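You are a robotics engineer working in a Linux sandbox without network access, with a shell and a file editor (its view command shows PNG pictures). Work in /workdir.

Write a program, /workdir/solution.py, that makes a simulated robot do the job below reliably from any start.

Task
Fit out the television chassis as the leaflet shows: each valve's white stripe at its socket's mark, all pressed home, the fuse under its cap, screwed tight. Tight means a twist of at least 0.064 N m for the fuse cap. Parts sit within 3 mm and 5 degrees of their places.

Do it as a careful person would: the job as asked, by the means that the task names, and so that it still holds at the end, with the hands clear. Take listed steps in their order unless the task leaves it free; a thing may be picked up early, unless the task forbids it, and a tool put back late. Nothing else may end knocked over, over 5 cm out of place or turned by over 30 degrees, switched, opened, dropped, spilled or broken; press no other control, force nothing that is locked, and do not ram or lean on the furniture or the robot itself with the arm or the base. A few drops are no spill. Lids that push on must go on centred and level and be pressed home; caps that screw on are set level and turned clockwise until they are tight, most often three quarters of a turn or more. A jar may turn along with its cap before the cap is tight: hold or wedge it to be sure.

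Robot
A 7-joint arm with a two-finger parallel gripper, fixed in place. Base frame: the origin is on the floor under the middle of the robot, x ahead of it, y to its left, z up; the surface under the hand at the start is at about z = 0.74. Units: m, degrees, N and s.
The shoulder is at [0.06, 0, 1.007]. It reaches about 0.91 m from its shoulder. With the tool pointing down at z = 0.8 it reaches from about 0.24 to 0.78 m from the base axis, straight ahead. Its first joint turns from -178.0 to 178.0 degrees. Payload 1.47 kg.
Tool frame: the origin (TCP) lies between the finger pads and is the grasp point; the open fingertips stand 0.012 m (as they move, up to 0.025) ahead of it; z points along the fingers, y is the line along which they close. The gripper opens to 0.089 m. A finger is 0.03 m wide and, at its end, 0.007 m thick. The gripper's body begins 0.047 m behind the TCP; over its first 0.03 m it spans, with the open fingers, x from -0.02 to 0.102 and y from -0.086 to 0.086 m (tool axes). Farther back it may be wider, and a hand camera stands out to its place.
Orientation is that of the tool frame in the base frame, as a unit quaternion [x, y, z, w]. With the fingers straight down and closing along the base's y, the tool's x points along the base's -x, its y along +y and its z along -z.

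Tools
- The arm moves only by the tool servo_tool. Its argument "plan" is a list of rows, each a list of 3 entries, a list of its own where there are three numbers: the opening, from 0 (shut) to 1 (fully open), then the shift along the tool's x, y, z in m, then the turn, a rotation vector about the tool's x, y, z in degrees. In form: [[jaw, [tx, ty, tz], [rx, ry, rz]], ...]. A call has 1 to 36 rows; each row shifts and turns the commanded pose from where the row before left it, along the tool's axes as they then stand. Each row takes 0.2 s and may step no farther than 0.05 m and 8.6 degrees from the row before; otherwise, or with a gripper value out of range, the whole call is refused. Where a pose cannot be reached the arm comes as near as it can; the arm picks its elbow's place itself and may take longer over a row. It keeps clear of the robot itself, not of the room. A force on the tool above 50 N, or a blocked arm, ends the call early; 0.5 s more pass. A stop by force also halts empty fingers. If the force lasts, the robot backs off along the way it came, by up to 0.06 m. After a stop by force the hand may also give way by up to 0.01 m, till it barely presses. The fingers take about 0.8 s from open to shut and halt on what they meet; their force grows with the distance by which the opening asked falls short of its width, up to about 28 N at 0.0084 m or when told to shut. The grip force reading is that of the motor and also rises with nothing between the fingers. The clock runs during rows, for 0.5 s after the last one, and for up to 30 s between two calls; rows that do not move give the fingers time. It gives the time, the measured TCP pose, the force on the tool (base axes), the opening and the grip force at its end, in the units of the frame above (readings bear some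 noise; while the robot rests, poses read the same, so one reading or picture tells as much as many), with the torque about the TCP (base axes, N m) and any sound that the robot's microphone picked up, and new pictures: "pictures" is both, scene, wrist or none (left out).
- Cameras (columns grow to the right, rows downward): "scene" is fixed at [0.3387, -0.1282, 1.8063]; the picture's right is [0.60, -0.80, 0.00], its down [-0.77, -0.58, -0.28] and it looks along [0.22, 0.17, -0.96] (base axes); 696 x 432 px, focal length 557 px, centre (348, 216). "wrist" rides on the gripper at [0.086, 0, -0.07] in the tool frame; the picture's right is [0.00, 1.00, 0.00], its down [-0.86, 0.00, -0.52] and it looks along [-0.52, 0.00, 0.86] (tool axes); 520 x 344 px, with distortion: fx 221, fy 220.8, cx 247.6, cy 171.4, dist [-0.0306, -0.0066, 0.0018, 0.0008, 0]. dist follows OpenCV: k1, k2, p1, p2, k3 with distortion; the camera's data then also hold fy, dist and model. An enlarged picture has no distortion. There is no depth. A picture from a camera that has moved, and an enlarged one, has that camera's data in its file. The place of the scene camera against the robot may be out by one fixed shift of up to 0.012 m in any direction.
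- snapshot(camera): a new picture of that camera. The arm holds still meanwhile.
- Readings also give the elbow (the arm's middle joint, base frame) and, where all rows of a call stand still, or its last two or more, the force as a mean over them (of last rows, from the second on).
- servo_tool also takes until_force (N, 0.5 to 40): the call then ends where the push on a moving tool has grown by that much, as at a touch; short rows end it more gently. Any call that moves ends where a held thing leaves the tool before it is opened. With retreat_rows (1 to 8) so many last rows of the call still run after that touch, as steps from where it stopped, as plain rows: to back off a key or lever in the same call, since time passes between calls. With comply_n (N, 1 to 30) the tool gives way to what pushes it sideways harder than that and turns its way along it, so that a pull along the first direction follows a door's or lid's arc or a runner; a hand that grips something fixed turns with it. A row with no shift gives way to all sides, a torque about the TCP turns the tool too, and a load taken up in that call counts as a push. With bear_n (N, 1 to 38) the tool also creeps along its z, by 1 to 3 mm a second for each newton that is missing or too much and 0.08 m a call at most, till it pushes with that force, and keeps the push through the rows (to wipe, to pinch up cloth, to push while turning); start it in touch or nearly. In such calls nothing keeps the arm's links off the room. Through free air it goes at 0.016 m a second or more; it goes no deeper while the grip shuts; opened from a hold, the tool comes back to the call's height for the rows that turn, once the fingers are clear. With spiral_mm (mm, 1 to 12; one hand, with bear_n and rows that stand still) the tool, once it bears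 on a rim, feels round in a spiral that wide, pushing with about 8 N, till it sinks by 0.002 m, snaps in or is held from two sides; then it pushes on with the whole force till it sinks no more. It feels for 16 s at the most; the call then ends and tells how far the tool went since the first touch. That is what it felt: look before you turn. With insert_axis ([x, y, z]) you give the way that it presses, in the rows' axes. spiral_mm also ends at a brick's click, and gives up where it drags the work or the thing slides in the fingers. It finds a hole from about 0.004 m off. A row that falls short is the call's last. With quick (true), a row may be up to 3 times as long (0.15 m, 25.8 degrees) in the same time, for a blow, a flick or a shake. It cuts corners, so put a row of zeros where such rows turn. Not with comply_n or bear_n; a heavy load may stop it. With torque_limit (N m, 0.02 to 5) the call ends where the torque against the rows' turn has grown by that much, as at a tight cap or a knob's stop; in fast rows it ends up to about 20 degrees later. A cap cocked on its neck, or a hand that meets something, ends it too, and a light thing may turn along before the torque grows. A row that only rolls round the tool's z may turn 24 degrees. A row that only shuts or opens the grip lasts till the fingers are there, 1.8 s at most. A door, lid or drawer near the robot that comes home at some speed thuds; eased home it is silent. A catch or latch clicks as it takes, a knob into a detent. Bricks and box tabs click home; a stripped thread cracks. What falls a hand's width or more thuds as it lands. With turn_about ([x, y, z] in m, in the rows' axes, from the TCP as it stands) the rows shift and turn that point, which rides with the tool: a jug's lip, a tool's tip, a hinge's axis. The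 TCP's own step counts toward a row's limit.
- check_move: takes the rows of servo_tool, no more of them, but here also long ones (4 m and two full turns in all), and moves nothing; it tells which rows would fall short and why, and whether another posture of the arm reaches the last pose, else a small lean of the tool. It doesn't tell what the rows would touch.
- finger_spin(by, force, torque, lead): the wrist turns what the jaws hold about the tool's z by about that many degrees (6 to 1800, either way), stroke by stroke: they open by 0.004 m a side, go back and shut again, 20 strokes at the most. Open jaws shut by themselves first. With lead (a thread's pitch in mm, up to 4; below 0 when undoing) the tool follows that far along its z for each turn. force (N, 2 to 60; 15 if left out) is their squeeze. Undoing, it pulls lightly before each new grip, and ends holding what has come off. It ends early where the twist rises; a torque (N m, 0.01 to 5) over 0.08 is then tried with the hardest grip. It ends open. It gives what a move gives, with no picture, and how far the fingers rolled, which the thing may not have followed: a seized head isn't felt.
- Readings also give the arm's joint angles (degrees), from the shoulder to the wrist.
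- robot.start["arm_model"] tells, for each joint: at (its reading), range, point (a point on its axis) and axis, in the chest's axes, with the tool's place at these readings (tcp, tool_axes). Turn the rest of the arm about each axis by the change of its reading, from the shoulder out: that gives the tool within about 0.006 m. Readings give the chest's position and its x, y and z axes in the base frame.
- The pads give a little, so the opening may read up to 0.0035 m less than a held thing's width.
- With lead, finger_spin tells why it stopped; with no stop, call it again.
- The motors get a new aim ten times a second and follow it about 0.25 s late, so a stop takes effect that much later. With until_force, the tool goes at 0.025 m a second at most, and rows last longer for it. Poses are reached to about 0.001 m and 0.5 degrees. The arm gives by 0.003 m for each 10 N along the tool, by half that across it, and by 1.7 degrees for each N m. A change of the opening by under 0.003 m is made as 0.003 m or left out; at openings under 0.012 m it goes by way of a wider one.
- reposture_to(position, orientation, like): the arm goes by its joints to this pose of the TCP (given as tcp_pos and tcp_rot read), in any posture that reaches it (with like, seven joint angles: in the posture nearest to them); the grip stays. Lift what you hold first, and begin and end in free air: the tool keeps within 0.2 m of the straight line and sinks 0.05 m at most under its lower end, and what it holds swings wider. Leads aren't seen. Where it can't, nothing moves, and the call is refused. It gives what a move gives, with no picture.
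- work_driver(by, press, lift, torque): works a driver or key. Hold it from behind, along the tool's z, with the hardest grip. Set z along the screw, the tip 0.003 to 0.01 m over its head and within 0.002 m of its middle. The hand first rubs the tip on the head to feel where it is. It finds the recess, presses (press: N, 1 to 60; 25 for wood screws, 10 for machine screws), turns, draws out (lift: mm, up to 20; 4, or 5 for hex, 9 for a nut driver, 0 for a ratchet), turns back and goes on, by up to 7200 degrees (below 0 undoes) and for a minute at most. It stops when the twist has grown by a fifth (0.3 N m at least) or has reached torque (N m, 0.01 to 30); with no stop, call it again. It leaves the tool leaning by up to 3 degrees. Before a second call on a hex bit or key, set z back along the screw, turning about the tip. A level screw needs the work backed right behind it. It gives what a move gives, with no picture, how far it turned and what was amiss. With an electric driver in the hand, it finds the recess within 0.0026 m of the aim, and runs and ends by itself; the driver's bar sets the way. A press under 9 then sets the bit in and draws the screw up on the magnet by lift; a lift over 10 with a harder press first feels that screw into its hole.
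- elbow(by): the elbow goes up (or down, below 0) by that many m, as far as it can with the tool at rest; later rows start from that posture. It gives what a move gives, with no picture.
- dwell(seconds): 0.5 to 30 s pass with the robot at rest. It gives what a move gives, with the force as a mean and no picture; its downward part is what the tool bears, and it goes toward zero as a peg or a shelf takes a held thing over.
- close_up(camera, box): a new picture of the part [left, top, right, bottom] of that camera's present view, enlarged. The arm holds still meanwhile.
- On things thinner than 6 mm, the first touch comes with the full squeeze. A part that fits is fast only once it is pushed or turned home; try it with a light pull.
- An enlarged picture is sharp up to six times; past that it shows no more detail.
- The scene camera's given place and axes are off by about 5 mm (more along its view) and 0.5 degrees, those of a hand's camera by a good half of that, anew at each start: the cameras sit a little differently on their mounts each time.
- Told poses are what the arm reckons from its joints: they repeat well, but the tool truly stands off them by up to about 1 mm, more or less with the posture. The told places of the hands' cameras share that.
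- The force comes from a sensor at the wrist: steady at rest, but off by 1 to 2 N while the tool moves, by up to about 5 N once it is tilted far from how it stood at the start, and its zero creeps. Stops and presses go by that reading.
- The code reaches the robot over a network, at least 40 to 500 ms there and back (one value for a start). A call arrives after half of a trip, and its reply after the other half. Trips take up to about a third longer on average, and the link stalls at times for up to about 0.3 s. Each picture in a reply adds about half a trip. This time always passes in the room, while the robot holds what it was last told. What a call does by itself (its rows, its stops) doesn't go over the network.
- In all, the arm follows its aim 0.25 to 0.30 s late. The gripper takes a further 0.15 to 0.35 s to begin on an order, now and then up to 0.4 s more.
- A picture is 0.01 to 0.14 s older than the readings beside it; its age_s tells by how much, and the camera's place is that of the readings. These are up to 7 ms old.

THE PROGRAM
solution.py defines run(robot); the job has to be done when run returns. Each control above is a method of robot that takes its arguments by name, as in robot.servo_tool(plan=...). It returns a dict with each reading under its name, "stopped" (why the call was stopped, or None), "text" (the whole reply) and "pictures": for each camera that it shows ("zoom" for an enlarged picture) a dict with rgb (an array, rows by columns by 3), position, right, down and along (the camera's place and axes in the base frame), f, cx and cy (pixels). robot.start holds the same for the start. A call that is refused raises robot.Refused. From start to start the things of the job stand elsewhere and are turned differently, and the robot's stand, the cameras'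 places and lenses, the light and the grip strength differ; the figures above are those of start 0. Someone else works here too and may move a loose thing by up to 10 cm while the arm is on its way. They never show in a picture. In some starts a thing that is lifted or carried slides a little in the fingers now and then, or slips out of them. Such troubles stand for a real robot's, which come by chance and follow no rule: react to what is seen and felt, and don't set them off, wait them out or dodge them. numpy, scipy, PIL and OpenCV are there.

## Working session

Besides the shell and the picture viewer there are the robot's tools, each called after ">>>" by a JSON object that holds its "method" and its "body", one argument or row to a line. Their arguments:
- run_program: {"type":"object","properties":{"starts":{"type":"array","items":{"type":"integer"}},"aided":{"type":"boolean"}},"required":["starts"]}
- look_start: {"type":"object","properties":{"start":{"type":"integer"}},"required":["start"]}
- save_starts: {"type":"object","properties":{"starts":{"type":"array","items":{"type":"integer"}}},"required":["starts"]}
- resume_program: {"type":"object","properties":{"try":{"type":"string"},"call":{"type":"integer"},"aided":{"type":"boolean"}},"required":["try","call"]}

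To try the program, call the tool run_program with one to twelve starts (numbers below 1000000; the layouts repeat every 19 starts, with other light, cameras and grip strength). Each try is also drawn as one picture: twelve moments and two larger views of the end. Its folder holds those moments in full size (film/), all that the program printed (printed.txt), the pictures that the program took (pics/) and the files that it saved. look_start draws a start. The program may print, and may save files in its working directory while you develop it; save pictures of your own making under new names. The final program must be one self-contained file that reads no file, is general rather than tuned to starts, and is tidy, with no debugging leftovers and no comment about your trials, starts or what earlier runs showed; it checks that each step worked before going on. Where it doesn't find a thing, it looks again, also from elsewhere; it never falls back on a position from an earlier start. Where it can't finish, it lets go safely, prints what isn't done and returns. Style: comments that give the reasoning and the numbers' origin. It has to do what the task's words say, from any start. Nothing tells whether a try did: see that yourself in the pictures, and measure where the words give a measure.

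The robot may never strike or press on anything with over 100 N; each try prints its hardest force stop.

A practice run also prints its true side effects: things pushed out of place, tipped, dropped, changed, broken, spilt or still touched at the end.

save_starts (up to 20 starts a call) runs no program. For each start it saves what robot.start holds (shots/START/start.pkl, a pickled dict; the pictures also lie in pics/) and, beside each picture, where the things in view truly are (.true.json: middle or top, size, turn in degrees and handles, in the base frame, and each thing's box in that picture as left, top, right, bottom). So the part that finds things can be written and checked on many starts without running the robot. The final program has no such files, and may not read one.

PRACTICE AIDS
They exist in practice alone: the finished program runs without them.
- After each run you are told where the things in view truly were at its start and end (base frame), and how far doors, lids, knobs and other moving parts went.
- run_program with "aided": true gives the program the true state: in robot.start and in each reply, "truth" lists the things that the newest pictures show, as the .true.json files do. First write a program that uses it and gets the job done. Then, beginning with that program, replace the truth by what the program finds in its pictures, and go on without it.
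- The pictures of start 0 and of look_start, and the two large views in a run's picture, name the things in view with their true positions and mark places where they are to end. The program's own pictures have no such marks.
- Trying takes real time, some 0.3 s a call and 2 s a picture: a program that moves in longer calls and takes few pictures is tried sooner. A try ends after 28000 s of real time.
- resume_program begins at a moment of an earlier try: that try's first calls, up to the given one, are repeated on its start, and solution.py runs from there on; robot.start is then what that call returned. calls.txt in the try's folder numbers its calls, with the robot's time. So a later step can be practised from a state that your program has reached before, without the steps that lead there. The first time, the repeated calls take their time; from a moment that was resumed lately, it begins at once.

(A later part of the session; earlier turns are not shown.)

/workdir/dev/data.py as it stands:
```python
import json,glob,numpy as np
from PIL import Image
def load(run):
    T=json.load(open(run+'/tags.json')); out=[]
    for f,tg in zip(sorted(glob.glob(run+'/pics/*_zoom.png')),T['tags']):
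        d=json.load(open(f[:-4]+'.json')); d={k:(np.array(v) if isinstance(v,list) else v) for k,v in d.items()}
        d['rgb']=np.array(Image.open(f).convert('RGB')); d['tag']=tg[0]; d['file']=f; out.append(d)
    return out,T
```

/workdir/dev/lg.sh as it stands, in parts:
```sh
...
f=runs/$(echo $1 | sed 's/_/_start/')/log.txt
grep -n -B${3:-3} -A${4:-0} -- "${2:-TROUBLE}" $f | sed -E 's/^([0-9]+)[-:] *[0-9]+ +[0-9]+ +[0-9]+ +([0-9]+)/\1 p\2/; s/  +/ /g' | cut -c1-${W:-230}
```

```bash
cd /workdir; sed -n 222,285p runs/021_start0/log.txt | sed -E 's/^ *[0-9]+ +[0-9]+ +[0-9]+ +([0-9]+)/p\1/; s/  +/ /g' | cut -c1-220; cat dev/rp.py
```

```text
p303 slid s172 False voltage selector(362.5,-301.5,777.5|t90 a-60 r0.00) T[-0.5 0.5 -0.5] t91 y-123.0
p304 slid s173 False voltage selector(362.5,-301.7,760.6|t90 a-60 r0.00) T[-0.5 -0.3 -0.6] t91 y-122.0
p304 press 5.7:0 4.8:0 2.9:1 3.0:3 3.8:0 lat 1.3 off [ 0.3 -0.2]
p307 recognise s174 3 voltage selector(361.8,-301.7,753.7|t90 a-60 r0.70) => voltage selector(361.4,-301.3,753.7|t90 a-58 r0.72) T[0.6 0.3 0.3] t90 y122.0
p307 plan s175 voltage selector(361.4,-301.3,753.7|t90 a-58 r0.72) -> chassis 0 t0 [500.3 135.1 795.7] w14 cost 3.87 pitch 60 tilt 30/60 roll 0 [-47 33 0 102 5 73 7] [ 40 40 0 95 -41 91 147] 0.4s
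p309 picked s176 w 14.0 corr [0. 0. 0.]
p310 slid s177 False voltage selector(500.7,134.6,831.1|t0 a180 r0.00) T[-0.7 0.4 -0.1] t1 y90.0
p311 chassis s178 [-0.2 0.4 0. ] [565.9 78.4 784.7] -0.03
p312 slid s179 True voltage selector(500.2,134.8,816.4|t0 a180 r0.00) T[-0.2 0.2 -3.4] t1 y90.0
p313 slid s180 False voltage selector(500.6,134.9,813.5|t0 a180 r0.00) T[-0.6 0.1 -3.5] t1 y90.0
p313 press 10.8:2 9.7:4 8.2:5 7.7:7 7.3:9 6.7:11 7.1:2 lat 2.6 off [ 1.1 -0. ]
p313 press 11.4:4 11.3:6 11.2:10 11.2:-1 lat 0.9 off [0.7 0.7]
p313 press 11.9:4 11.6:8 8.4:9 7.8:7 7.5:9 6.6:10 6.6:0 lat 2.2 off [ 1.1 -1.2]
p313 press 11.2:3 9.6:4 8.8:5 7.5:6 7.2:9 6.7:11 7.1:1 lat 2.0 off [-0.5 -0. ]
p313 press 11.7:2 10.5:2 9.1:4 8.4:5 7.6:7 7.2:9 6.6:11 6.7:0 lat 2.5 off [ 2.1 -0.6]
p313 press 11.5:5 9.9:5 8.6:5 8.1:6 7.4:9 6.7:11 6.9:1 lat 2.4 off [-0.7 0.7]
p313 press 11.9:2 11.9:6 11.7:8 11.6:13 11.5:2 lat 1.8 off [2.3 0.6]
p313 press 11.4:4 11.7:8 8.5:7 7.9:6 7.2:9 6.5:11 6.6:0 lat 2.4 off [-0.8 -1. ]
p313 press 12.0:4 12.0:8 12.0:11 12.2:0 lat 2.4 off [ 1.5 -0.3]
p313 press 12.1:2 11.9:5 11.6:9 11.3:13 10.6:-1 lat 1.8 off [1. 2.]
p313 press 12.0:4 11.8:8 11.7:13 11.9:-1 lat 1.6 off [ 0.8 -1.7]
p313 press 11.9:3 11.7:8 11.5:10 11.6:1 lat 1.9 off [-0.4 2. ]
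p313 press 12.4:2 12.5:6 12.5:10 12.5:1 lat 2.0 off [1.4 0.5]
p313 press 11.9:2 11.9:7 11.7:11 11.7:0 lat 2.1 off [-0.7 -2.2]
p313 press 12.5:2 12.3:6 12.3:10 12.4:1 lat 1.8 off [1.3 0.4]
p313 press 12.0:1 11.7:5 11.6:9 11.4:10 11.5:0 lat 2.0 off [0.9 3.1]
p313 press 11.7:3 11.4:8 7.6:4 7.5:5 7.3:7 6.4:9 6.4:1 lat 3.9 off [-1.5 -0.5]
p313 press 12.0:4 11.6:7 9.8:5 8.8:5 8.0:5 7.1:8 6.6:11 6.7:1 lat 4.2 off [ 3.6 -0.5]
p313 press 8.6:2 8.7:7 8.2:10 8.3:0 lat 1.8 off [ 0.7 -3.7]
p313 press 12.3:3 12.4:7 12.3:10 12.3:1 lat 1.1 off [0.8 1.1]
p313 press 11.6:3 11.6:5 11.5:9 11.5:13 11.6:-0 lat 1.9 off [3.1 0.5]
p313 press 11.4:3 11.4:8 11.2:12 11.4:0 lat 1.9 off [-2. -1.1]
p313 press 11.9:5 11.9:10 12.0:1 lat 3.5 off [ 1.9 -0. ]
p313 TROUBLE s181 the voltage selector does not find its seat 
p313 press 11.0:0 8.9:-0 8.0:-0 7.1:0 5.0:0 3.8:0 2.6:0 1.2:0 -0.1:2 lat 0.3 off [0.6 0. ]
p316 recognise s182 3 voltage selector(364.1,-304.1,754.2|t90 a-58 r0.72) => voltage selector(361.9,-301.5,753.7|t90 a-57 r0.70) T[0.1 0.5 0.3] t90 y123.0
p316 plan s183 voltage selector(361.9,-301.5,753.7|t90 a-57 r0.70) -> chassis 0 t0 [499.9 135.4 795.7] w14 cost 4.48 pitch 75 tilt 15/75 roll 0 [-46 23 0 118 3 52 7] [ 42 50 0 86 -46 104 149] 0.4s
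p318 picked s184 w 14.0 corr [0. 0. 0.]
p319 slid s185 False voltage selector(499.1,135.4,830.6|t0 a0 r0.00) T[-0.1 0.6 0.4] t0 y90.0
p320 chassis s186 [-0.5 -0.3 0. ] [565.5 78.1 784.7] -0.08
p321 slid s187 False voltage selector(499.0,135.3,813.5|t0 a-0 r0.00) T[0. 0.7 0.5] t0 y90.0
p321 press 9.7:-0 9.0:0 7.5:2 6.9:4 6.6:5 4.9:6 4.4:10 5.4:-2 lat 2.3 off [ 0.8 -1.1]
p324 chassis s189 [0.4 0.3 0. ] [565.8 78.4 784.7] -0.14
p324 seat s188 0.5 6.1 0.0 0.0 voltage selector(500.1,135.1,806.9|t0 a-0 r0.70) T[-0.1 -0.1 -0.9] t1 y90.0
p324 ! servo_tool snap None [3.0, 1.2, 9.7]
p324 press 9.2:-0 8.2:-0 7.3:-0 6.0:1 5.8:4 5.4:6 4.8:8 4.4:10 4.0:11 3.5:13 -0.3:10 -0.1:3 -0.2:0 lat 3.6 off [-0.2 0.5]
p327 chassis s191 [ 0.2 -0.2 0. ] [566.1 78.2 784.7] -0.09
p327 seat s190 0.3 -0.0 0.0 0.0 voltage selector(500.2,135.0,800.7|t0 a-0 r0.70) T[-0.2 0. -0.7] t0 y90.0
p330 recognise s192 3 fuse(686.3,-259.9,763.7|t0 a-5 r0.53) => fuse(686.3,-260.0,763.7|t0 a5 r0.54) T[0.7 0. 0.3] t0 y-90.0
p330 plan s193 fuse(686.3,-260.0,763.7|t0 a5 r0.54) -> chassis 0 t0 [511.3 210.3 785.7] w6 cost 3.07 pitch 23 tilt 23/23 roll 0 [-29 62 0 50 21 76 63] [25 31 0 94 -1 77 -3] 1.2s
p332 picked s194 w 6.4 corr [0. 0. 0.]
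p333 slid s195 False fuse(511.7,210.8,844.8|t0 a135 r0.00) T[0.3 0.2 0.2] t0 y40.0
p334 chassis s196 [-0.8 0. 0. ] [565.3 78.2 784.7] -0.03
p335 slid s197 False fuse(510.6,210.5,826.8|t0 a135 r0.00) T[-0.6 0.5 1.2] t0 y40.0
p335 press 22.2:0 20.3:-0 19.5:-0 17.5:0 16.4:0 15.1:-0 13.8:-0 12.1:-0 10.8:-0 10.2:0 7.8:0 7.0:0 5.3:-0 4.4:0 4.0:2 3.9:6 4.0:2 lat 1.2 off [1.3 0. ]
p338 chassis s199 [ 0.8 -0. 0. ] [566.1 78.2 784.7] 0.00
p338 seat s198 0.3 -1.5 0.0 0.0 fuse(511.2,210.4,800.2|t0 a0 r0.54) T[-0.2 -0.4 -0.2] t0 y45.0
p341 recognise s200 3 fuse cap(479.9,-245.6,758.7|t0 a-174 r0.54) => fuse cap(480.2,-246.1,758.7|t0 a-88 r0.55) T[0.8 0.1 0.3] t0 y72.0
p341 plan s201 fuse cap(480.2,-246.1,758.7|t0 a-88 r0.55) -> chassis 0 t0 [511.1 210.2 800. ] w22 cost 1.48 pitch 0 tilt 0/0 roll 0 [-30 20 0 124 0 35 -2] [ 24 15 0 120 0 43 -5] 0.4s
p343 picked s202 w 22.0 corr [0. 0. 0.]
p344 slid s203 False fuse cap(510.8,209.6,850.8|t0 a-30 r0.00) T-
p345 chassis s204 [-0.3 0.1 0. ] [565.8 78.3 784.7] 0.04
p346 slid s205 False fuse cap(510.6,209.5,821.8|t0 a-30 r0.00) T[0.4 0.5 1.2] t0 y130.0
p346 press 7.9:0 7.0:0 5.3:0 3.4:-0 3.4:2 3.4:5 3.4:1 lat 1.1 off [-0.1 -0.6]
import sys,time,glob,pickle,json; sys.path.insert(0,'dev')
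from sol import *
from tv import draw,sheet,NAME
from PIL import Image
np.set_printoptions(suppress=True,linewidth=170,precision=2)
KN={k.name:k for k in KINDS}
class Run:
    def __init__(s,run):
        s.run=glob.glob('runs/'+run.replace('_','_start') if 'start' not in run else run)[0]
        s.S,s.PICS,s.start=pickle.load(open(s.run+'/states.pkl','rb')); s.files=sorted(glob.glob(s.run+'/pics/*_zoom.png'),key=lambda f:int(f.split('/')[-1].split('_')[0]))
        s.kin=Kinematics(s.start,pose(Rotation.from_quat(s.start['tcp_rot']).as_matrix(),s.start['tcp_pos']))
    def state(s,n):
        st=s.S[n]; b=Bench(); b.optics.mount=st['mount'].copy(); b.optics.grey=st['grey']; b.optics.colours=st['colours']; b.bare=st['bare']
        for k,sh in dict(chassis=CHASSIS,table=TABLE,mat=MAT,rack=RACK,block=BLOCK,leaflet=LEAFLET).items():
            if k in st['fixtures']: setattr(b,k,Body(sh,st['fixtures'][k].copy()))
        if b.leaflet: b.optics.grounds=dict(chassis=[b.chassis],mat=[b.mat],wood=[b.rack,b.block])
        for name,T,seat,keyed in st['parts']:
            p=part_at(KN[name],T.copy()); p.seat=seat; p.keyed=keyed; b.parts.append(p)
        part=None
        if 'part' in st:
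            name,T=st['part']; same=[p for p in b.parts if p.kind.name==name and np.allclose(p.T,T)]
            part=same[0] if same else part_at(KN[name],T.copy())
        s.b=b; s.st=st; s.P=Planner(b,s.kin); return b,part
    def view(s,n):
        f=s.files[n-1]; d=json.load(open(f[:-4]+'.json')); d['rgb']=np.array(Image.open(f).convert('RGB')); tool,w,truth=s.PICS[n]
        v=View(d,s.b.optics,hand_for(round(w,3)).fingers.placed(tool)); v.n=n; v.tool=tool; v.truth=truth; return v
    def views(s): return [s.view(n) for n in s.st['views']]
def D(p): return 'None' if p is None else '%s(%.1f,%.1f,%.1f|t%.0f a%.0f r%.2f)' % (p.kind.name, *p.middle * 1e3, angle(p.axis, Z), azimuth(p.axis if abs(p.axis[2]) < .999 else p.T[:3, 0]), p.rating)
```

```bash
cd /workdir; cat src/30_vision.py
```

```text
# ---------------------------------------------------------------------------------------------
# Seeing: pictures, and shapes fitted to them
# ---------------------------------------------------------------------------------------------

class Optics:
    """What all pictures share: the error of the camera's mount (a shift and a rotation vector
    in the camera's axes), the hue of the chassis's grey, the colours against that, and the
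    bodies that carry each ground colour, once they are known."""

    def __init__(self):
        self.mount = np.zeros(6)
        self.grey = np.zeros(2)
        self.colours = np.array([row[1:] for row in COLOURS], np.float32)
        self.grounds = {}


class View:
    """An enlarged (and so undistorted) wrist picture; in_front holds the hand's own solids."""

    def __init__(self, picture, optics, in_front):
        self.optics, self.in_front = optics, in_front
        self.size = np.array(np.shape(picture["rgb"])[1::-1]) // 2 * 2
        self.rgb = np.asarray(picture["rgb"])[:self.size[1], :self.size[0]]
        self.f = picture["f"]
        self.centre = np.array([picture["cx"], picture["cy"]]) - 0.5  # pixel centres are whole
        self.told_eye = np.array(picture["position"])
        self.told_axes = np.array([picture["right"], picture["down"], picture["along"]])
        self.contrast = self.shares = None
        self.remount()
        self.ignore([])

    def remount(self):
        self.eye = self.told_eye + self.optics.mount[:3] @ self.told_axes
        self.axes = rotation(self.optics.mount[3:]).T @ self.told_axes

    def project(self, points):
        local = (points - self.eye) @ self.axes.T
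        return self.centre + self.f * local[..., :2] / np.maximum(local[..., 2:], MM)

    def on_plane(self, pixels, height):
        ray = np.c_[(pixels - self.centre) / self.f, np.ones(len(pixels))] @ self.axes
        return self.eye + ray * (height - self.eye[2]) / np.minimum(ray[:, 2:], -0.01)

    def shows(self, points, border=3):
        pixels = self.project(points)
        return ((pixels > border) & (pixels < self.size - border)).all(-1)

    def sample(self, image, pixels):
        """Values of an image of this view's size at pixels (rows, columns, 2)."""
        return cv2.remap(image, pixels.astype(np.float32), None, cv2.INTER_LINEAR,
                         borderMode=cv2.BORDER_REPLICATE)

    def gradients(self):
        """Products gxx, gxy, gyy of the colour's gradient against the brightness nearby, in
        units of a weak edge: three times the grain, or 2 % a pixel. The offset of 20 keeps the
        grain of dark parts from counting."""
        if self.contrast is None:
            image = cv2.GaussianBlur(self.rgb.astype(np.float32), (0, 0), 0.9)
            level = cv2.blur(cv2.blur(image, (9, 9)), (9, 9)) + 20
            gx, gy = (cv2.Sobel(image, -1, *order, scale=1 / 8) / level
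                      for order in ((1, 0), (0, 1)))
            products = np.dstack([dot(gx, gx), dot(gx, gy), dot(gy, gy)])
            grain = np.median(products[::4, ::4, 0] + products[::4, ::4, 2])
            self.contrast = products / np.float32(max(9 * grain, 0.02 ** 2))
        return self.contrast

    def hues(self):
        """log(red / green), log(blue / green) and log brightness, at half the resolution."""
        small = cv2.resize(self.rgb.astype(np.float32), None, fx=0.5, fy=0.5,
                           interpolation=cv2.INTER_AREA)
        r, g, b = np.moveaxis(np.log(cv2.GaussianBlur(small, (0, 0), 0.6) + 4), -1, 0)
        grey = self.optics.grey
        return np.dstack([r - g - grey[0], b - g - grey[1], (r + g + b) / 3]).astype(np.float32)

    def cover(self, outlines):
        """A half-resolution mask of where the hulls of these sets of points show."""
        mask = np.zeros(self.size[::-1] // 2, np.uint8)
        for outline in outlines:
            if ((outline - self.eye) @ self.axes[2]).max() > 0.02:
                corners = np.clip(self.project(outline) / 2, -5000, 5000).astype(np.int32)
                cv2.fillConvexPoly(mask, cv2.convexHull(corners), 1)
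        return mask > 0

    def possible_grounds(self):
        """For each ground colour, a mask of where it may show, with two pixels to spare."""
        masks = [np.ones(self.size[::-1] // 2, bool)] * GROUNDS
        for name, bodies in self.optics.grounds.items():
            mask = self.cover(body.solids.outlines()[0] for body in bodies)
            masks[COLOUR_NAMES.index(name)] = binary_dilation(mask, iterations=2)
            if name == "mat":
                masks[COLOUR_NAMES.index("table")] = binary_dilation(~mask, iterations=2)
        return masks

    def features(self, possible):
        """The hues, with brightness taken against the light that falls on the ground nearby."""
        hues = self.hues()
        light = weight = 0
        for (mean, spread), where in zip(self.optics.colours[:GROUNDS], possible):
            off = (hues[..., :2] - mean[:2]) / spread[:2]
            match = np.exp(-dot(off, off) / 4) * where + np.float32(1e-4)
            light, weight = light + match * (hues[..., 2] - mean[2]), weight + match
        blur = 0.1 * self.f / 2 / 4  # a tenth of a radian: some 3 cm on the bench
        both = cv2.resize(np.dstack([light, weight]), None, fx=0.25, fy=0.25,
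                          interpolation=cv2.INTER_AREA)
        both = cv2.resize(cv2.GaussianBlur(both, (0, 0), blur), hues.shape[1::-1])
        hues[..., 2] -= both[..., 0] / both[..., 1]
        return hues

    def colour_shares(self):
        """For each pixel and colour, its chance (0 to 255). A part's colour competes only with
        the ground's, since parts share their colours; a ground colour competes with all."""
        if self.shares is None:
            possible = self.possible_grounds()
            features = self.features(possible)
            likely = np.zeros(features.shape[:2] + (len(COLOUR_NAMES),), np.float32)
            for (name, *_), (mean, spread) in zip(COLOURS, self.optics.colours):
                off = (features - mean) / spread
                density = (1 + dot(off, off) / 6) ** -4.5 / spread.prod()  # Student's t
                likely[..., COLOUR_NAMES.index(name)] += density
            likely[..., :GROUNDS] *= np.dstack(possible)
            rivals = likely + likely[..., :GROUNDS].sum(-1, keepdims=True) + 12  # 12: any colour
            rivals[..., :GROUNDS] = likely.sum(-1, keepdims=True) + 12
            self.shares = (255 * likely / rivals).astype(np.uint8)
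        return self.shares

    def cells(self, points):
        """Row and column of points in the half-resolution images."""
        pixels = ((self.project(points) + 0.5) / 2).astype(int)
        pixels = np.clip(pixels, 0, self.size // 2 - 1)
        return pixels[..., 1], pixels[..., 0]

    def ignore(self, outlines):
        """Let the colours of known things, and of the hand, not count in a search."""
        self.counts = ~self.cover([*outlines, *self.in_front.outlines()])

    def sees(self, points, solids):
        """Which points lie in the picture with nothing in front of them."""
        seen = self.shows(points)
        if seen.any():
            solids = Solids.join([solids, self.in_front])
            centre = points[seen].mean(0)
            radius = norm(points[seen] - centre).max() + 0.02
            solids = solids.near(np.linspace(centre, self.eye, 12), radius)
            seen[seen] = ~solids.hide(points[seen], self.eye)
        return seen


COARSE = (4, 3, 3, 2, 2, 1.5, 1, 1, 0.7, 0.5)  # search widths (mm) from a guess some 5 mm off
FINE = (1.5, 1, 1, 0.7, 0.5, 0.4, 0.3, 0.3)
FLAT = np.eye(6)[[0, 1, 5]]  # motions of a thing that stays on its level
LEVEL = np.eye(6)[[0, 1, 2, 5]]
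UPRIGHT = np.eye(6)[:3]


def visible_edges(body, view, others):
    """Indices of the body's edge points that the view shows."""
    edges, eye = body.shape.edges, apply(inverse(body.T), view.eye)[0]
    rays = unit(eye - edges[:, :3])
    first, second = dot(rays, edges[:, 6:9]), dot(rays, edges[:, 9:12])
    drawn = np.where(edges[:, 12] > 0, np.maximum(first, second) > 0.1, first * second < 0)
    chosen = np.flatnonzero(drawn & (np.abs(dot(rays, edges[:, 3:6])) < 0.95))
    chosen = chosen[view.sees(apply(body.T, edges[chosen, :3]), others)]
    if len(body.shape.solids.half) > 1:
        chosen = chosen[~body.shape.solids.hide(edges[chosen, :3], eye, own=True)]
    return chosen


def match_edges(body, view, chosen, spread):
    """Search the picture across each edge point for an edge that runs the same way.

    Returns the points, the directions searched, the offsets found along them and their
    support (0 to 1). Edges near the expected place count more, by a bell of that spread.
    """
    edges = body.shape.edges[chosen]
    points = apply(body.T, edges[:, :3])
    tangents = edges[:, 3:6] @ body.T[:3, :3].T
    across = unit(cross(points - view.eye, tangents))
    pixels = view.project(points)
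    normal = unit(view.project(points + 0.1 * MM * tangents) - pixels)[:, ::-1] * [-1, 1]
    scale = dot(view.project(points + 0.1 * MM * across) - pixels, normal) / (0.1 * MM)
    spread = np.maximum(spread * np.abs(scale), 0.7)[:, None]  # now in pixels
    reach = int(min(2.5 * spread.max() + 2, 45))
    steps = np.arange(-reach, reach + 1.0)
    g = view.sample(view.gradients(), pixels[:, None] + steps[:, None] * normal[:, None])
    nx, ny = normal[:, :1], normal[:, 1:]
    power = np.maximum(g[..., 0] * nx * nx + 2 * g[..., 1] * nx * ny + g[..., 2] * ny * ny, 0)
    strength = np.sqrt(power)
    aligned = np.maximum(power - 3 * (g[..., 0] + g[..., 2] - power), 0)[:, 1:-1]
    before, here, after = strength[:, :-2], strength[:, 1:-1], strength[:, 2:]
    peak = (here > before) & (here >= after)
    where = steps[1:-1] + peak * (after - before) / np.maximum(4 * here - 2 * (before + after), 1e-6)
    weight = peak * aligned / (aligned + 1) * np.exp(-0.5 * (where / spread) ** 2)
    pull = weight * np.sqrt(here)  # between two edges, lean toward the stronger
    offsets = dot(pull, where) / (pull.sum(1) + 1e-9) / scale
    return points, across, offsets, weight.max(1)


def fit(body, views, others, spreads, free=None, with_mount=False):
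    """Move the body till its edges lie on those of the pictures, from coarse to fine (mm).

    free: rows (move, spin) that span the motions allowed; all six if left out.
    with_mount: also correct the camera's mount, which needs views from all round.
    """
    free = np.eye(6) if free is None else np.array(free, float)
    count = len(free) + 6 * with_mount
    arm = max(0.015, body.shape.solids.half.max())
    damping = 0.3 * np.r_[free ** 2 @ np.repeat([1, arm ** 2], 3), np.repeat([0.03, 0.002], 3)]
    for step, spread in enumerate(spreads):
        if step % 3 == 0:
            chosen = [visible_edges(body, view, others) for view in views]
        normal, pull = np.diag(damping[:count]), np.zeros(count)
        for view, indices in zip(views, chosen):
            if len(indices):
                points, across, offsets, weights = match_edges(body, view, indices, spread * MM)
                J = np.c_[across, cross(points - body.middle, across)] @ free.T
                if with_mount:
                    J = np.c_[J, -across @ view.axes.T,
                              -cross(points - view.eye, across) @ view.axes.T]
                normal += (J.T * weights) @ J
                pull += (J.T * weights) @ offsets
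        # Soft matches pull only part of the way, so each step is lengthened.
        change = 1.4 * np.linalg.solve(normal, pull)
        motion = change[:len(free)] @ free
        body.T = nudge(body.T, motion[:3], motion[3:], body.middle)
        if with_mount:
            views[0].optics.mount += change[-6:]
            for view in views:
                view.remount()
    return body


def edge_support(body, views, others, spread=0.5):
    """The support of every edge point that the views show."""
    found = [match_edges(body, view, chosen, spread * MM)[3] for view in views
             for chosen in [visible_edges(body, view, others)] if len(chosen)]
    return np.concatenate(found) if found else np.zeros(1)


def find_stripe(valve_, views, others):
    """The angle by which a standing valve's stripe lies off its -x, and how far round the base
    from the camera it was seen; None if no view shows it.

    The stripe is 14 degrees wide and at least half as bright again as the base on both sides.
    A millimetre across the view makes 4 degrees, so the valve is refitted in each view alone.
    """
    normals = heading(np.arange(360.0) + 180)
    points = 14.6 * MM * normals + np.arange(5, 17, 2)[:, None, None] * MM * Z
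    found = []
    for view in views:
        toward = view.eye - valve_.T[:3, 3]
        across = np.r_[unit(cross(Z, toward)), 0, 0, 0]
        T = fit(part_at(valve_.kind, valve_.T), [view], others, FINE, [across]).T
        spots = apply(T, points.reshape(-1, 3))
        seen = view.sees(spots, others).reshape(-1, 360).mean(0) > 0.6
        green = view.sample(view.rgb[..., 1], view.project(spots).reshape(-1, 360, 2))
        level = np.log(np.median(green, axis=0) + 8)
        rise = np.roll(level, -3) - np.roll(level, 3)
        aside = angle(normals @ T[:3, :3].T, toward * [1, 1, 0])
        score = np.minimum(np.roll(rise, 7), -np.roll(rise, -7))
        score *= np.roll(seen, 10) * np.roll(seen, -10) * (aside < 62)
        if score.max() > 0.3 and angle(toward, Z) > 20:
            span = score.argmax() + np.arange(-13, 14)
            bright = level[span % 360] - max(level[span[[0, -1]] % 360])
            bright = np.clip(bright / bright.max(), 0.25, 0.75) - 0.25
            found.append((aside[score.argmax()], wrap(np.average(span, weights=bright))))
    return min(found)[::-1] if found else None


def colour_match(shape, poses, views):
    """For each pose, the share of the shape's picture that has the right colour, less a part
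    for such colour 4 mm outside its outline. Patches that do not count weigh a
    little against it, so that a glimpse is not taken for a match."""
    paint, edges = shape.paint, shape.edges[::len(shape.edges) // 130 * 2 + 1]
    colours = paint[:, 7].astype(int)
    outward, own = edges[:, 6:9] + edges[:, 9:12], np.unique(colours)
    centres = apply(poses, paint[:, :3].mean(0))[:, 0]
    sums = np.zeros((4, len(poses)))

    def add(row, which, points, weights, values):
        points = (poses[which, :3, :3] @ points[..., None])[..., 0] + poses[which, :3, 3]
        cells = view.cells(points)
        counts = view.counts[cells] * view.shows(points)
        sums[row] += np.bincount(which, weights * counts * values(cells) / 255, len(poses))
        sums[row + 1] += np.bincount(which, weights * (0.15 + 0.85 * counts), len(poses))

    for view in views:
        shown = np.flatnonzero(view.shows(centres, 10))
        for some in np.array_split(shown, len(shown) // 3000 + 1) if len(shown) else ():
            shares = view.colour_shares()
            toward = (unit(view.eye - centres[some])[:, None] @ poses[some, :3, :3])[:, 0]
            facing = toward @ paint[:, 3:6].T
            rows, spots = np.nonzero(facing > 0.25)
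            add(0, some[rows], paint[spots, :3], facing[rows, spots] * paint[spots, 6],
                lambda cells: shares[(*cells, colours[spots])])
            rows, spots = np.nonzero((toward @ edges[:, 6:9].T) * (toward @ edges[:, 9:12].T) < 0.04)
            aside = cross(cross(toward[rows], outward[spots]), toward[rows])
            add(2, some[rows], edges[spots, :3] + 4 * MM * unit(aside), 1,
                lambda cells: shares[cells][:, own].max(1))
    inside, outside = sums[::2] / np.maximum(sums[1::2], 1e-9)
    return inside * (1 - 0.7 * outside)


def mosaic(views, points, colours, unseen=0.0):
    """How far each point looks like one of the colours, as a mean over the views."""
    numbers = [COLOUR_NAMES.index(colour) for colour in colours]
    total, count = np.full(len(points), 1e-9 * unseen), np.full(len(points), 1e-9)
    for view in views:
        shown = np.flatnonzero(view.shows(points))
        shown = shown[view.counts[view.cells(points[shown])]]
        shares = view.colour_shares()[view.cells(points[shown])]
        total[shown] += np.minimum(shares[:, numbers].sum(1) / 255, 1)
        count[shown] += 1
    return total / count


def median_hue(views, points):
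    return np.median(np.concatenate([view.hues()[view.cells(points[view.shows(points)])][:, :2]
                                     for view in views]), axis=0)
```

```bash
cd /workdir; cat dev/t52.py; cat dev/tv.py | head -50
```

```text
# in-hand looks: truth against expectation, and what the fits say
import sys; sys.path.insert(0,'dev')
from rp import *
ims=[]
for run in sys.argv[1:]:
    R=Run(run)
    for n,st in enumerate(R.S):
        if st['tag']=='pick': b,part=R.state(n); lifted=part.T@st['grip']
        if st['tag']!='slid': continue
        b,part=R.state(n); v=R.view(st['pics']+1); views=[v]; nothing=solids_of([]); axes=v.tool[:3,:3]
        c=[x for x in v.truth if NAME.get(x['name']) is part.kind]
        if not c: continue
        x=min(c,key=lambda x:norm(part.middle-x['centre'])); t=(np.array(x['centre'])-part.middle)*1e3@axes
        sup=lambda p: edge_support(p,views,nothing).mean()
        ups=way_in(v.tool),axes@(way_in(lifted)@lifted[:3,:3])
        seen=max((fit(part_at(part.kind,shift(-s*MM*up)@part.T),views,nothing,FINE,[np.r_[up,0,0,0]]) for up in ups for s in (0,3,6,9)),key=sup)
        bp=np.r_[np.c_[axes.T[::2],np.zeros((2,3))],[np.r_[0,0,0,axes[:,1]]]]
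        f3=fit(part_at(seen.kind,seen.T),views,nothing,FINE,bp); f0=fit(part_at(seen.kind,part.T),views,nothing,FINE,bp)
        d=(seen.middle-part.middle)*1e3@axes
        if norm(t)>2.8 or norm(d)>2.8 or sup(f3)<.45:
            print(run,n,v.n,part.kind.name[:9],'true',t.round(1),'dtilt %.0f'%(x['tilt']-angle(part.axis,Z)),'1dof',d.round(1),'sup %.2f %.2f | 3dof %.2f %.2f'%(sup(part),sup(seen),sup(f3),sup(f0)),((f0.middle-part.middle)*1e3@axes).round(1),len(edge_support(part,views,nothing)))
            if norm(d)>3 and sup(seen)>sup(part)+.08: ims+=[cv2.resize(draw(v,[p],[]),(420,280)) for p in (part,seen)]
if ims: sheet(ims[:12],4)
import sys,time,glob,pickle; sys.path.insert(0,'dev')
from sol import *
from data import load
from PIL import Image
np.set_printoptions(suppress=True,linewidth=170,precision=2)
NAME={'tall valve':TALL,'short valve':SHORT,'fat valve':FAT,'screening can':CAN,'valve top cap':TOP_CAP,'fuse cap':FUSE_CAP,'round knob':KNOB,'cartridge fuse':FUSE,'voltage selector':SELECTOR}
def draw(view,bodies,world,scale=1):
    im=cv2.resize((255*(view.rgb/255.)**.75).astype(np.uint8),None,fx=scale,fy=scale,interpolation=cv2.INTER_CUBIC)
    for b in bodies:
        ch=visible_edges(b,view,solids_of([x for x in world if x is not b]))
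        if not len(ch): continue
        P,N,o,w=match_edges(b,view,ch,.5*MM)
        for uv,ww in zip(view.project(P),w):
            cv2.circle(im,tuple(np.round(((uv+.5)*scale-.5)*16).astype(int).tolist()),12,(int(255*(1-ww)),int(255*ww),60),-1,cv2.LINE_AA,4)
    return im
def sheet(ims,cols,out='dev/m.png'):
    h=max(i.shape[0] for i in ims);w=max(i.shape[1] for i in ims)
    W=np.zeros((h*((len(ims)+cols-1)//cols),w*cols,3),np.uint8)
    for k,i in enumerate(ims): W[k//cols*h:k//cols*h+i.shape[0],k%cols*w:k%cols*w+i.shape[1]]=i
    Image.fromarray(W).save(out)
def setup(run,v=True):
    P,T=load(run); b=Bench(); t=time.time()
    V=lambda tag:[View(p,b.optics,solids_of([])) for p in P if p['tag']==tag]
    Tc=b.spot_chassis(V('high')[0],(.766,.786,.806))
    b.chassis=Body(CHASSIS,Tc); t1=time.time()-t; cal=V('cal'); cal=cal+[v for v in V('survey') if v.shows(apply(Tc,grid((-.06,.06),(-.12,0,.06),[0]))).sum()>=2]; s=b.calibrate(cal)
    e,o=pickle.load(open(run+'/cal.pkl','rb'))
    if v: print(run[5:],'spot',Tc[:3,3]*1e3-[566,78,786]-T['o']@np.eye(3)*1e3,'%.1f'%azimuth(Tc[:3,0]),'fit',b.chassis.T[:3,3]*1e3-[566,78,786]-o*1e3,'%.2f'%azimuth(b.chassis.T[:3,0]),'sup %.2f'%s,'mount',(b.optics.mount[:3]-e[:3])*1e3,np.degrees(b.optics.mount[3:]-e[3:]),b.optics.grey,'%.1f %.1f'%(t1,time.time()-t))
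    return b,V,T,cal
RUNS=sorted(glob.glob('runs/00[78]*'))
if __name__=='__main__':
    for run in RUNS: b,V,T,cal=setup(run)
    sheet([draw(v,[b.chassis],b.solids(),1.5) for v in cal[:4]],2)
```

>>> {"method": "run_program", "body": {
  "starts": [4,5,6,7,8],
  "aided": true
}}

```text
start 4: the program ran to its end; ended at 2673 s after 1867 calls; force stops 0; side effects: none; picture: runs/022_start4/film.png
truly, at the start (base frame, m): short valve middle [0.496, 0.31, 0.783], turned -90.0 degrees; short valve middle [0.529, 0.459, 0.758], turned 51.0 degrees; short valve middle [0.624, 0.31, 0.783], turned -30.0 degrees; short valve middle [0.496, 0.38, 0.783], turned -90.0 degrees; tall valve middle [0.56, 0.31, 0.794], turned -140.0 degrees; tall valve middle [0.624, 0.38, 0.794], turned -90.0 degrees; fat valve middle [0.65, 0.46, 0.761], turned 61.0 degrees; screening can middle [0.555, -0.284, 0.767], turned -85.0 degrees; screening can middle [0.631, -0.203, 0.767], turned 156.0 degrees; screening can middle [0.715, -0.051, 0.767], turned 14.0 degrees; screening can middle [0.705, 0.105, 0.767], turned 101.0 degrees; valve top cap middle [0.692, -0.197, 0.756], turned -90.0 degrees; round knob middle [0.738, -0.211, 0.754], turned 1.0 degrees; round knob middle [0.478, -0.161, 0.757], turned 29.0 degrees; voltage selector middle [0.696, -0.304, 0.751], turned 77.0 degrees; fuse cap middle [0.494, -0.281, 0.759], turned -137.0 degrees
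truly, at the end (base frame, m): short valve middle [0.564, -0.067, 0.819], turned -91.0 degrees; short valve middle [0.564, 0.135, 0.819], turned -89.0 degrees; short valve middle [0.564, 0.067, 0.819], turned -90.0 degrees; short valve middle [0.564, -0.001, 0.819], turned -90.0 degrees; tall valve middle [0.632, -0.067, 0.83], turned -90.0 degrees; tall valve middle [0.632, -0.001, 0.83], turned -90.0 degrees; fat valve middle [0.632, 0.085, 0.834], turned -89.0 degrees; screening can middle [0.564, -0.067, 0.821], turned 29.0 degrees; screening can middle [0.564, -0.001, 0.821], turned 0.0 degrees; screening can middle [0.564, 0.067, 0.821], turned 59.0 degrees; screening can middle [0.564, 0.135, 0.821], turned 49.0 degrees; valve top cap middle [0.632, 0.085, 0.882], turned -89.0 degrees; round knob middle [0.5, 0.015, 0.798], turned -50.0 degrees; round knob middle [0.5, -0.06, 0.798], turned 35.0 degrees; voltage selector middle [0.5, 0.135, 0.8], turned 90.0 degrees; fuse cap middle [0.511, 0.21, 0.811], turned -65.0 degrees
troubles: the short valve is not right in its seat; the screening can has gone
mem 602 MB real 1329 s, clock 2672, calls 1867, pics 407, undone 0

start 5: the program ran to its end; ended at 4602 s after 3743 calls; force stops 0; side effects: none; picture: runs/022_start5/film.png
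truly, at the start (base frame, m): cartridge fuse middle [0.687, -0.26, 0.764], turned -90.0 degrees; short valve middle [0.496, 0.31, 0.783], turned -90.0 degrees; short valve middle [0.544, 0.43, 0.762], turned -109.0 degrees; short valve middle [0.624, 0.31, 0.783], turned -30.0 degrees; short valve middle [0.422, 0.543, 0.754], turned 122.0 degrees; tall valve middle [0.564, 0.375, 0.794], turned 47.0 degrees; tall valve middle [0.634, 0.495, 0.754], turned -109.0 degrees; fat valve middle [0.688, 0.527, 0.758], turned 53.0 degrees; screening can middle [0.562, -0.137, 0.784], turned -90.0 degrees; screening can middle [0.57, -0.284, 0.767], turned -118.0 degrees; screening can middle [0.712, -0.081, 0.767], turned 126.0 degrees; screening can middle [0.702, 0.057, 0.767], turned 129.0 degrees; valve top cap middle [0.67, -0.227, 0.756], turned 131.0 degrees; round knob middle [0.449, -0.182, 0.755], turned -123.0 degrees; round knob middle [0.537, -0.208, 0.757], turned 0.0 degrees; voltage selector middle [0.738, -0.271, 0.749], turned 70.0 degrees
truly, at the end (base frame, m): cartridge fuse middle [0.687, -0.26, 0.764], turned -90.0 degrees; short valve middle [0.564, -0.067, 0.819], turned -90.0 degrees; short valve middle [0.564, 0.067, 0.819], turned -89.0 degrees; short valve middle [0.564, -0.001, 0.819], turned -92.0 degrees; short valve middle [0.564, 0.135, 0.818], turned -90.0 degrees; tall valve middle [0.632, -0.067, 0.83], turned -90.0 degrees; tall valve middle [0.632, -0.001, 0.83], turned -90.0 degrees; fat valve middle [0.632, 0.085, 0.834], turned -90.0 degrees; screening can middle [0.564, -0.067, 0.821], turned -12.0 degrees; screening can middle [0.564, -0.001, 0.821], turned 96.0 degrees; screening can middle [0.564, 0.067, 0.821], turned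 -14.0 degrees; screening can middle [0.688, 0.05, 0.768], turned -168.0 degrees; valve top cap middle [0.632, 0.085, 0.882], turned -146.0 degrees; round knob middle [0.449, -0.182, 0.755], turned -124.0 degrees; round knob middle [0.537, -0.208, 0.757], turned 0.0 degrees; voltage selector middle [0.739, -0.271, 0.749], turned 70.0 degrees
not done: screening can
not done: voltage selector
not done: fuse
not done: fuse cap
not done: knob
troubles: the tall valve is not right in its seat; the screening can has swung round in the; the screening can has gone; the screening can has gone; the screening can is not where it was; the screening can has gone; the screening can has gone; the screening can has gone; the screening can has gone; the screening can is not where it was; the screening can is not where it was; the screening can has gone; the 
mem 615 MB real 2059 s, clock 4601, calls 3743, pics 942, undone 6

start 6: the program ran to its end; ended at 2672 s after 1734 calls; force stops 0; side effects: none; picture: runs/022_start6/film.png
truly, at the start (base frame, m): short valve middle [0.496, 0.31, 0.783], turned -90.0 degrees; short valve middle [0.52, 0.428, 0.762], turned -110.0 degrees; short valve middle [0.624, 0.31, 0.783], turned -30.0 degrees; short valve middle [0.399, 0.427, 0.754], turned 8.0 degrees; tall valve middle [0.56, 0.31, 0.794], turned -140.0 degrees; tall valve middle [0.624, 0.38, 0.794], turned -90.0 degrees; fat valve middle [0.654, 0.473, 0.759], turned 134.0 degrees; screening can middle [0.715, -0.308, 0.759], turned 8.0 degrees; screening can middle [0.482, -0.206, 0.767], turned 143.0 degrees; screening can middle [0.606, -0.138, 0.767], turned 136.0 degrees; screening can middle [0.705, -0.009, 0.767], turned 162.0 degrees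; valve top cap middle [0.664, -0.185, 0.756], turned -50.0 degrees; round knob middle [0.513, -0.142, 0.757], turned -81.0 degrees; round knob middle [0.571, -0.297, 0.755], turned 27.0 degrees; voltage selector middle [0.489, -0.298, 0.749], turned 3.0 degrees; fuse cap middle [0.492, -0.258, 0.759], turned 90.0 degrees
truly, at the end (base frame, m): short valve middle [0.564, -0.067, 0.819], turned -90.0 degrees; short valve middle [0.564, 0.135, 0.819], turned -90.0 degrees; short valve middle [0.564, -0.001, 0.819], turned -89.0 degrees; short valve middle [0.564, 0.067, 0.819], turned -90.0 degrees; tall valve middle [0.63, -0.067, 0.83], turned -93.0 degrees; tall valve middle [0.632, -0.001, 0.83], turned -90.0 degrees; fat valve middle [0.632, 0.085, 0.834], turned -89.0 degrees; screening can middle [0.564, 0.135, 0.821], turned 27.0 degrees; screening can middle [0.564, -0.067, 0.821], turned 5.0 degrees; screening can middle [0.564, -0.001, 0.821], turned 87.0 degrees; screening can middle [0.564, 0.067, 0.821], turned 50.0 degrees; valve top cap middle [0.632, 0.085, 0.882], turned -37.0 degrees; round knob middle [0.5, -0.06, 0.798], turned -110.0 degrees; round knob middle [0.5, 0.015, 0.798], turned 122.0 degrees; voltage selector middle [0.5, 0.135, 0.8], turned 90.0 degrees; fuse cap middle [0.511, 0.21, 0.811], turned 152.0 degrees
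troubles: 
mem 546 MB real 1306 s, clock 2671, calls 1734, pics 369, undone 0

start 7: the program ran to its end; ended at 2362 s after 1696 calls; force stops 0; side effects: none; picture: runs/022_start7/film.png
truly, at the start (base frame, m): short valve middle [0.383, 0.303, 0.754], turned -13.0 degrees; short valve middle [0.596, 0.5, 0.754], turned -100.0 degrees; short valve middle [0.624, 0.31, 0.783], turned -30.0 degrees; short valve middle [0.471, 0.431, 0.762], turned -119.0 degrees; tall valve middle [0.56, 0.31, 0.794], turned -140.0 degrees; tall valve middle [0.624, 0.38, 0.794], turned -90.0 degrees; fat valve middle [0.678, 0.434, 0.766], turned 86.0 degrees; screening can middle [0.696, -0.183, 0.767], turned -138.0 degrees; screening can middle [0.545, -0.166, 0.767], turned 112.0 degrees; screening can middle [0.701, 0.042, 0.767], turned 96.0 degrees; screening can middle [0.706, -0.094, 0.767], turned -134.0 degrees; valve top cap middle [0.746, -0.232, 0.749], turned 99.0 degrees; round knob middle [0.492, -0.137, 0.757], turned -90.0 degrees; round knob middle [0.479, -0.232, 0.757], turned -176.0 degrees; voltage selector middle [0.581, -0.257, 0.755], turned -75.0 degrees; fuse cap middle [0.489, -0.31, 0.751], turned 1.0 degrees
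truly, at the end (base frame, m): short valve middle [0.564, -0.001, 0.819], turned -91.0 degrees; short valve middle [0.564, 0.135, 0.819], turned -90.0 degrees; short valve middle [0.564, -0.067, 0.818], turned -90.0 degrees; short valve middle [0.564, 0.067, 0.819], turned -89.0 degrees; tall valve middle [0.632, -0.067, 0.83], turned -90.0 degrees; tall valve middle [0.632, -0.001, 0.83], turned -90.0 degrees; fat valve middle [0.632, 0.085, 0.834], turned -92.0 degrees; screening can middle [0.564, 0.135, 0.821], turned 46.0 degrees; screening can middle [0.564, -0.067, 0.821], turned 41.0 degrees; screening can middle [0.564, -0.001, 0.821], turned 58.0 degrees; screening can middle [0.564, 0.067, 0.821], turned 55.0 degrees; valve top cap middle [0.632, 0.085, 0.882], turned -45.0 degrees; round knob middle [0.5, -0.06, 0.798], turned -81.0 degrees; round knob middle [0.5, 0.015, 0.798], turned -149.0 degrees; voltage selector middle [0.5, 0.135, 0.8], turned 90.0 degrees; fuse cap middle [0.511, 0.21, 0.811], turned -7.0 degrees
troubles: 
mem 664 MB real 1258 s, clock 2362, calls 1696, pics 358, undone 0

start 8: the program ran to its end; ended at 2426 s after 1669 calls; force stops 0; side effects: none; picture: runs/022_start8/film.png
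truly, at the start (base frame, m): short valve middle [0.412, 0.151, 0.754], turned 106.0 degrees; short valve middle [0.549, 0.364, 0.754], turned 84.0 degrees; short valve middle [0.624, 0.21, 0.783], turned -30.0 degrees; short valve middle [0.502, 0.359, 0.758], turned 28.0 degrees; tall valve middle [0.56, 0.21, 0.794], turned -140.0 degrees; tall valve middle [0.65, 0.349, 0.76], turned 169.0 degrees; fat valve middle [0.718, 0.371, 0.758], turned 109.0 degrees; screening can middle [0.562, -0.237, 0.784], turned -90.0 degrees; screening can middle [0.629, -0.309, 0.767], turned 53.0 degrees; screening can middle [0.632, -0.237, 0.784], turned -90.0 degrees; screening can middle [0.697, -0.237, 0.784], turned -90.0 degrees; valve top cap middle [0.692, -0.297, 0.756], turned -90.0 degrees; round knob middle [0.492, -0.237, 0.757], turned -90.0 degrees; round knob middle [0.594, -0.4, 0.754], turned 25.0 degrees; voltage selector middle [0.687, -0.41, 0.747], turned 164.0 degrees; fuse cap middle [0.476, -0.356, 0.759], turned -26.0 degrees
truly, at the end (base frame, m): short valve middle [0.564, -0.101, 0.819], turned -89.0 degrees; short valve middle [0.564, 0.035, 0.819], turned -90.0 degrees; short valve middle [0.564, -0.167, 0.818], turned -90.0 degrees; short valve middle [0.564, -0.033, 0.819], turned -90.0 degrees; tall valve middle [0.632, -0.167, 0.83], turned -90.0 degrees; tall valve middle [0.632, -0.101, 0.83], turned -90.0 degrees; fat valve middle [0.632, -0.015, 0.834], turned -89.0 degrees; screening can middle [0.564, -0.167, 0.821], turned -93.0 degrees; screening can middle [0.564, 0.035, 0.821], turned -25.0 degrees; screening can middle [0.564, -0.101, 0.821], turned -92.0 degrees; screening can middle [0.564, -0.033, 0.821], turned -67.0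 degrees; valve top cap middle [0.632, -0.015, 0.882], turned -9.0 degrees; round knob middle [0.5, -0.16, 0.798], turned -77.0 degrees; round knob middle [0.5, -0.085, 0.798], turned 108.0 degrees; voltage selector middle [0.5, 0.035, 0.8], turned 90.0 degrees; fuse cap middle [0.511, 0.11, 0.811], turned 36.0 degrees
troubles: the voltage selector has swung round in 
mem 489 MB real 1253 s, clock 2426, calls 1669, pics 349, undone 0
```

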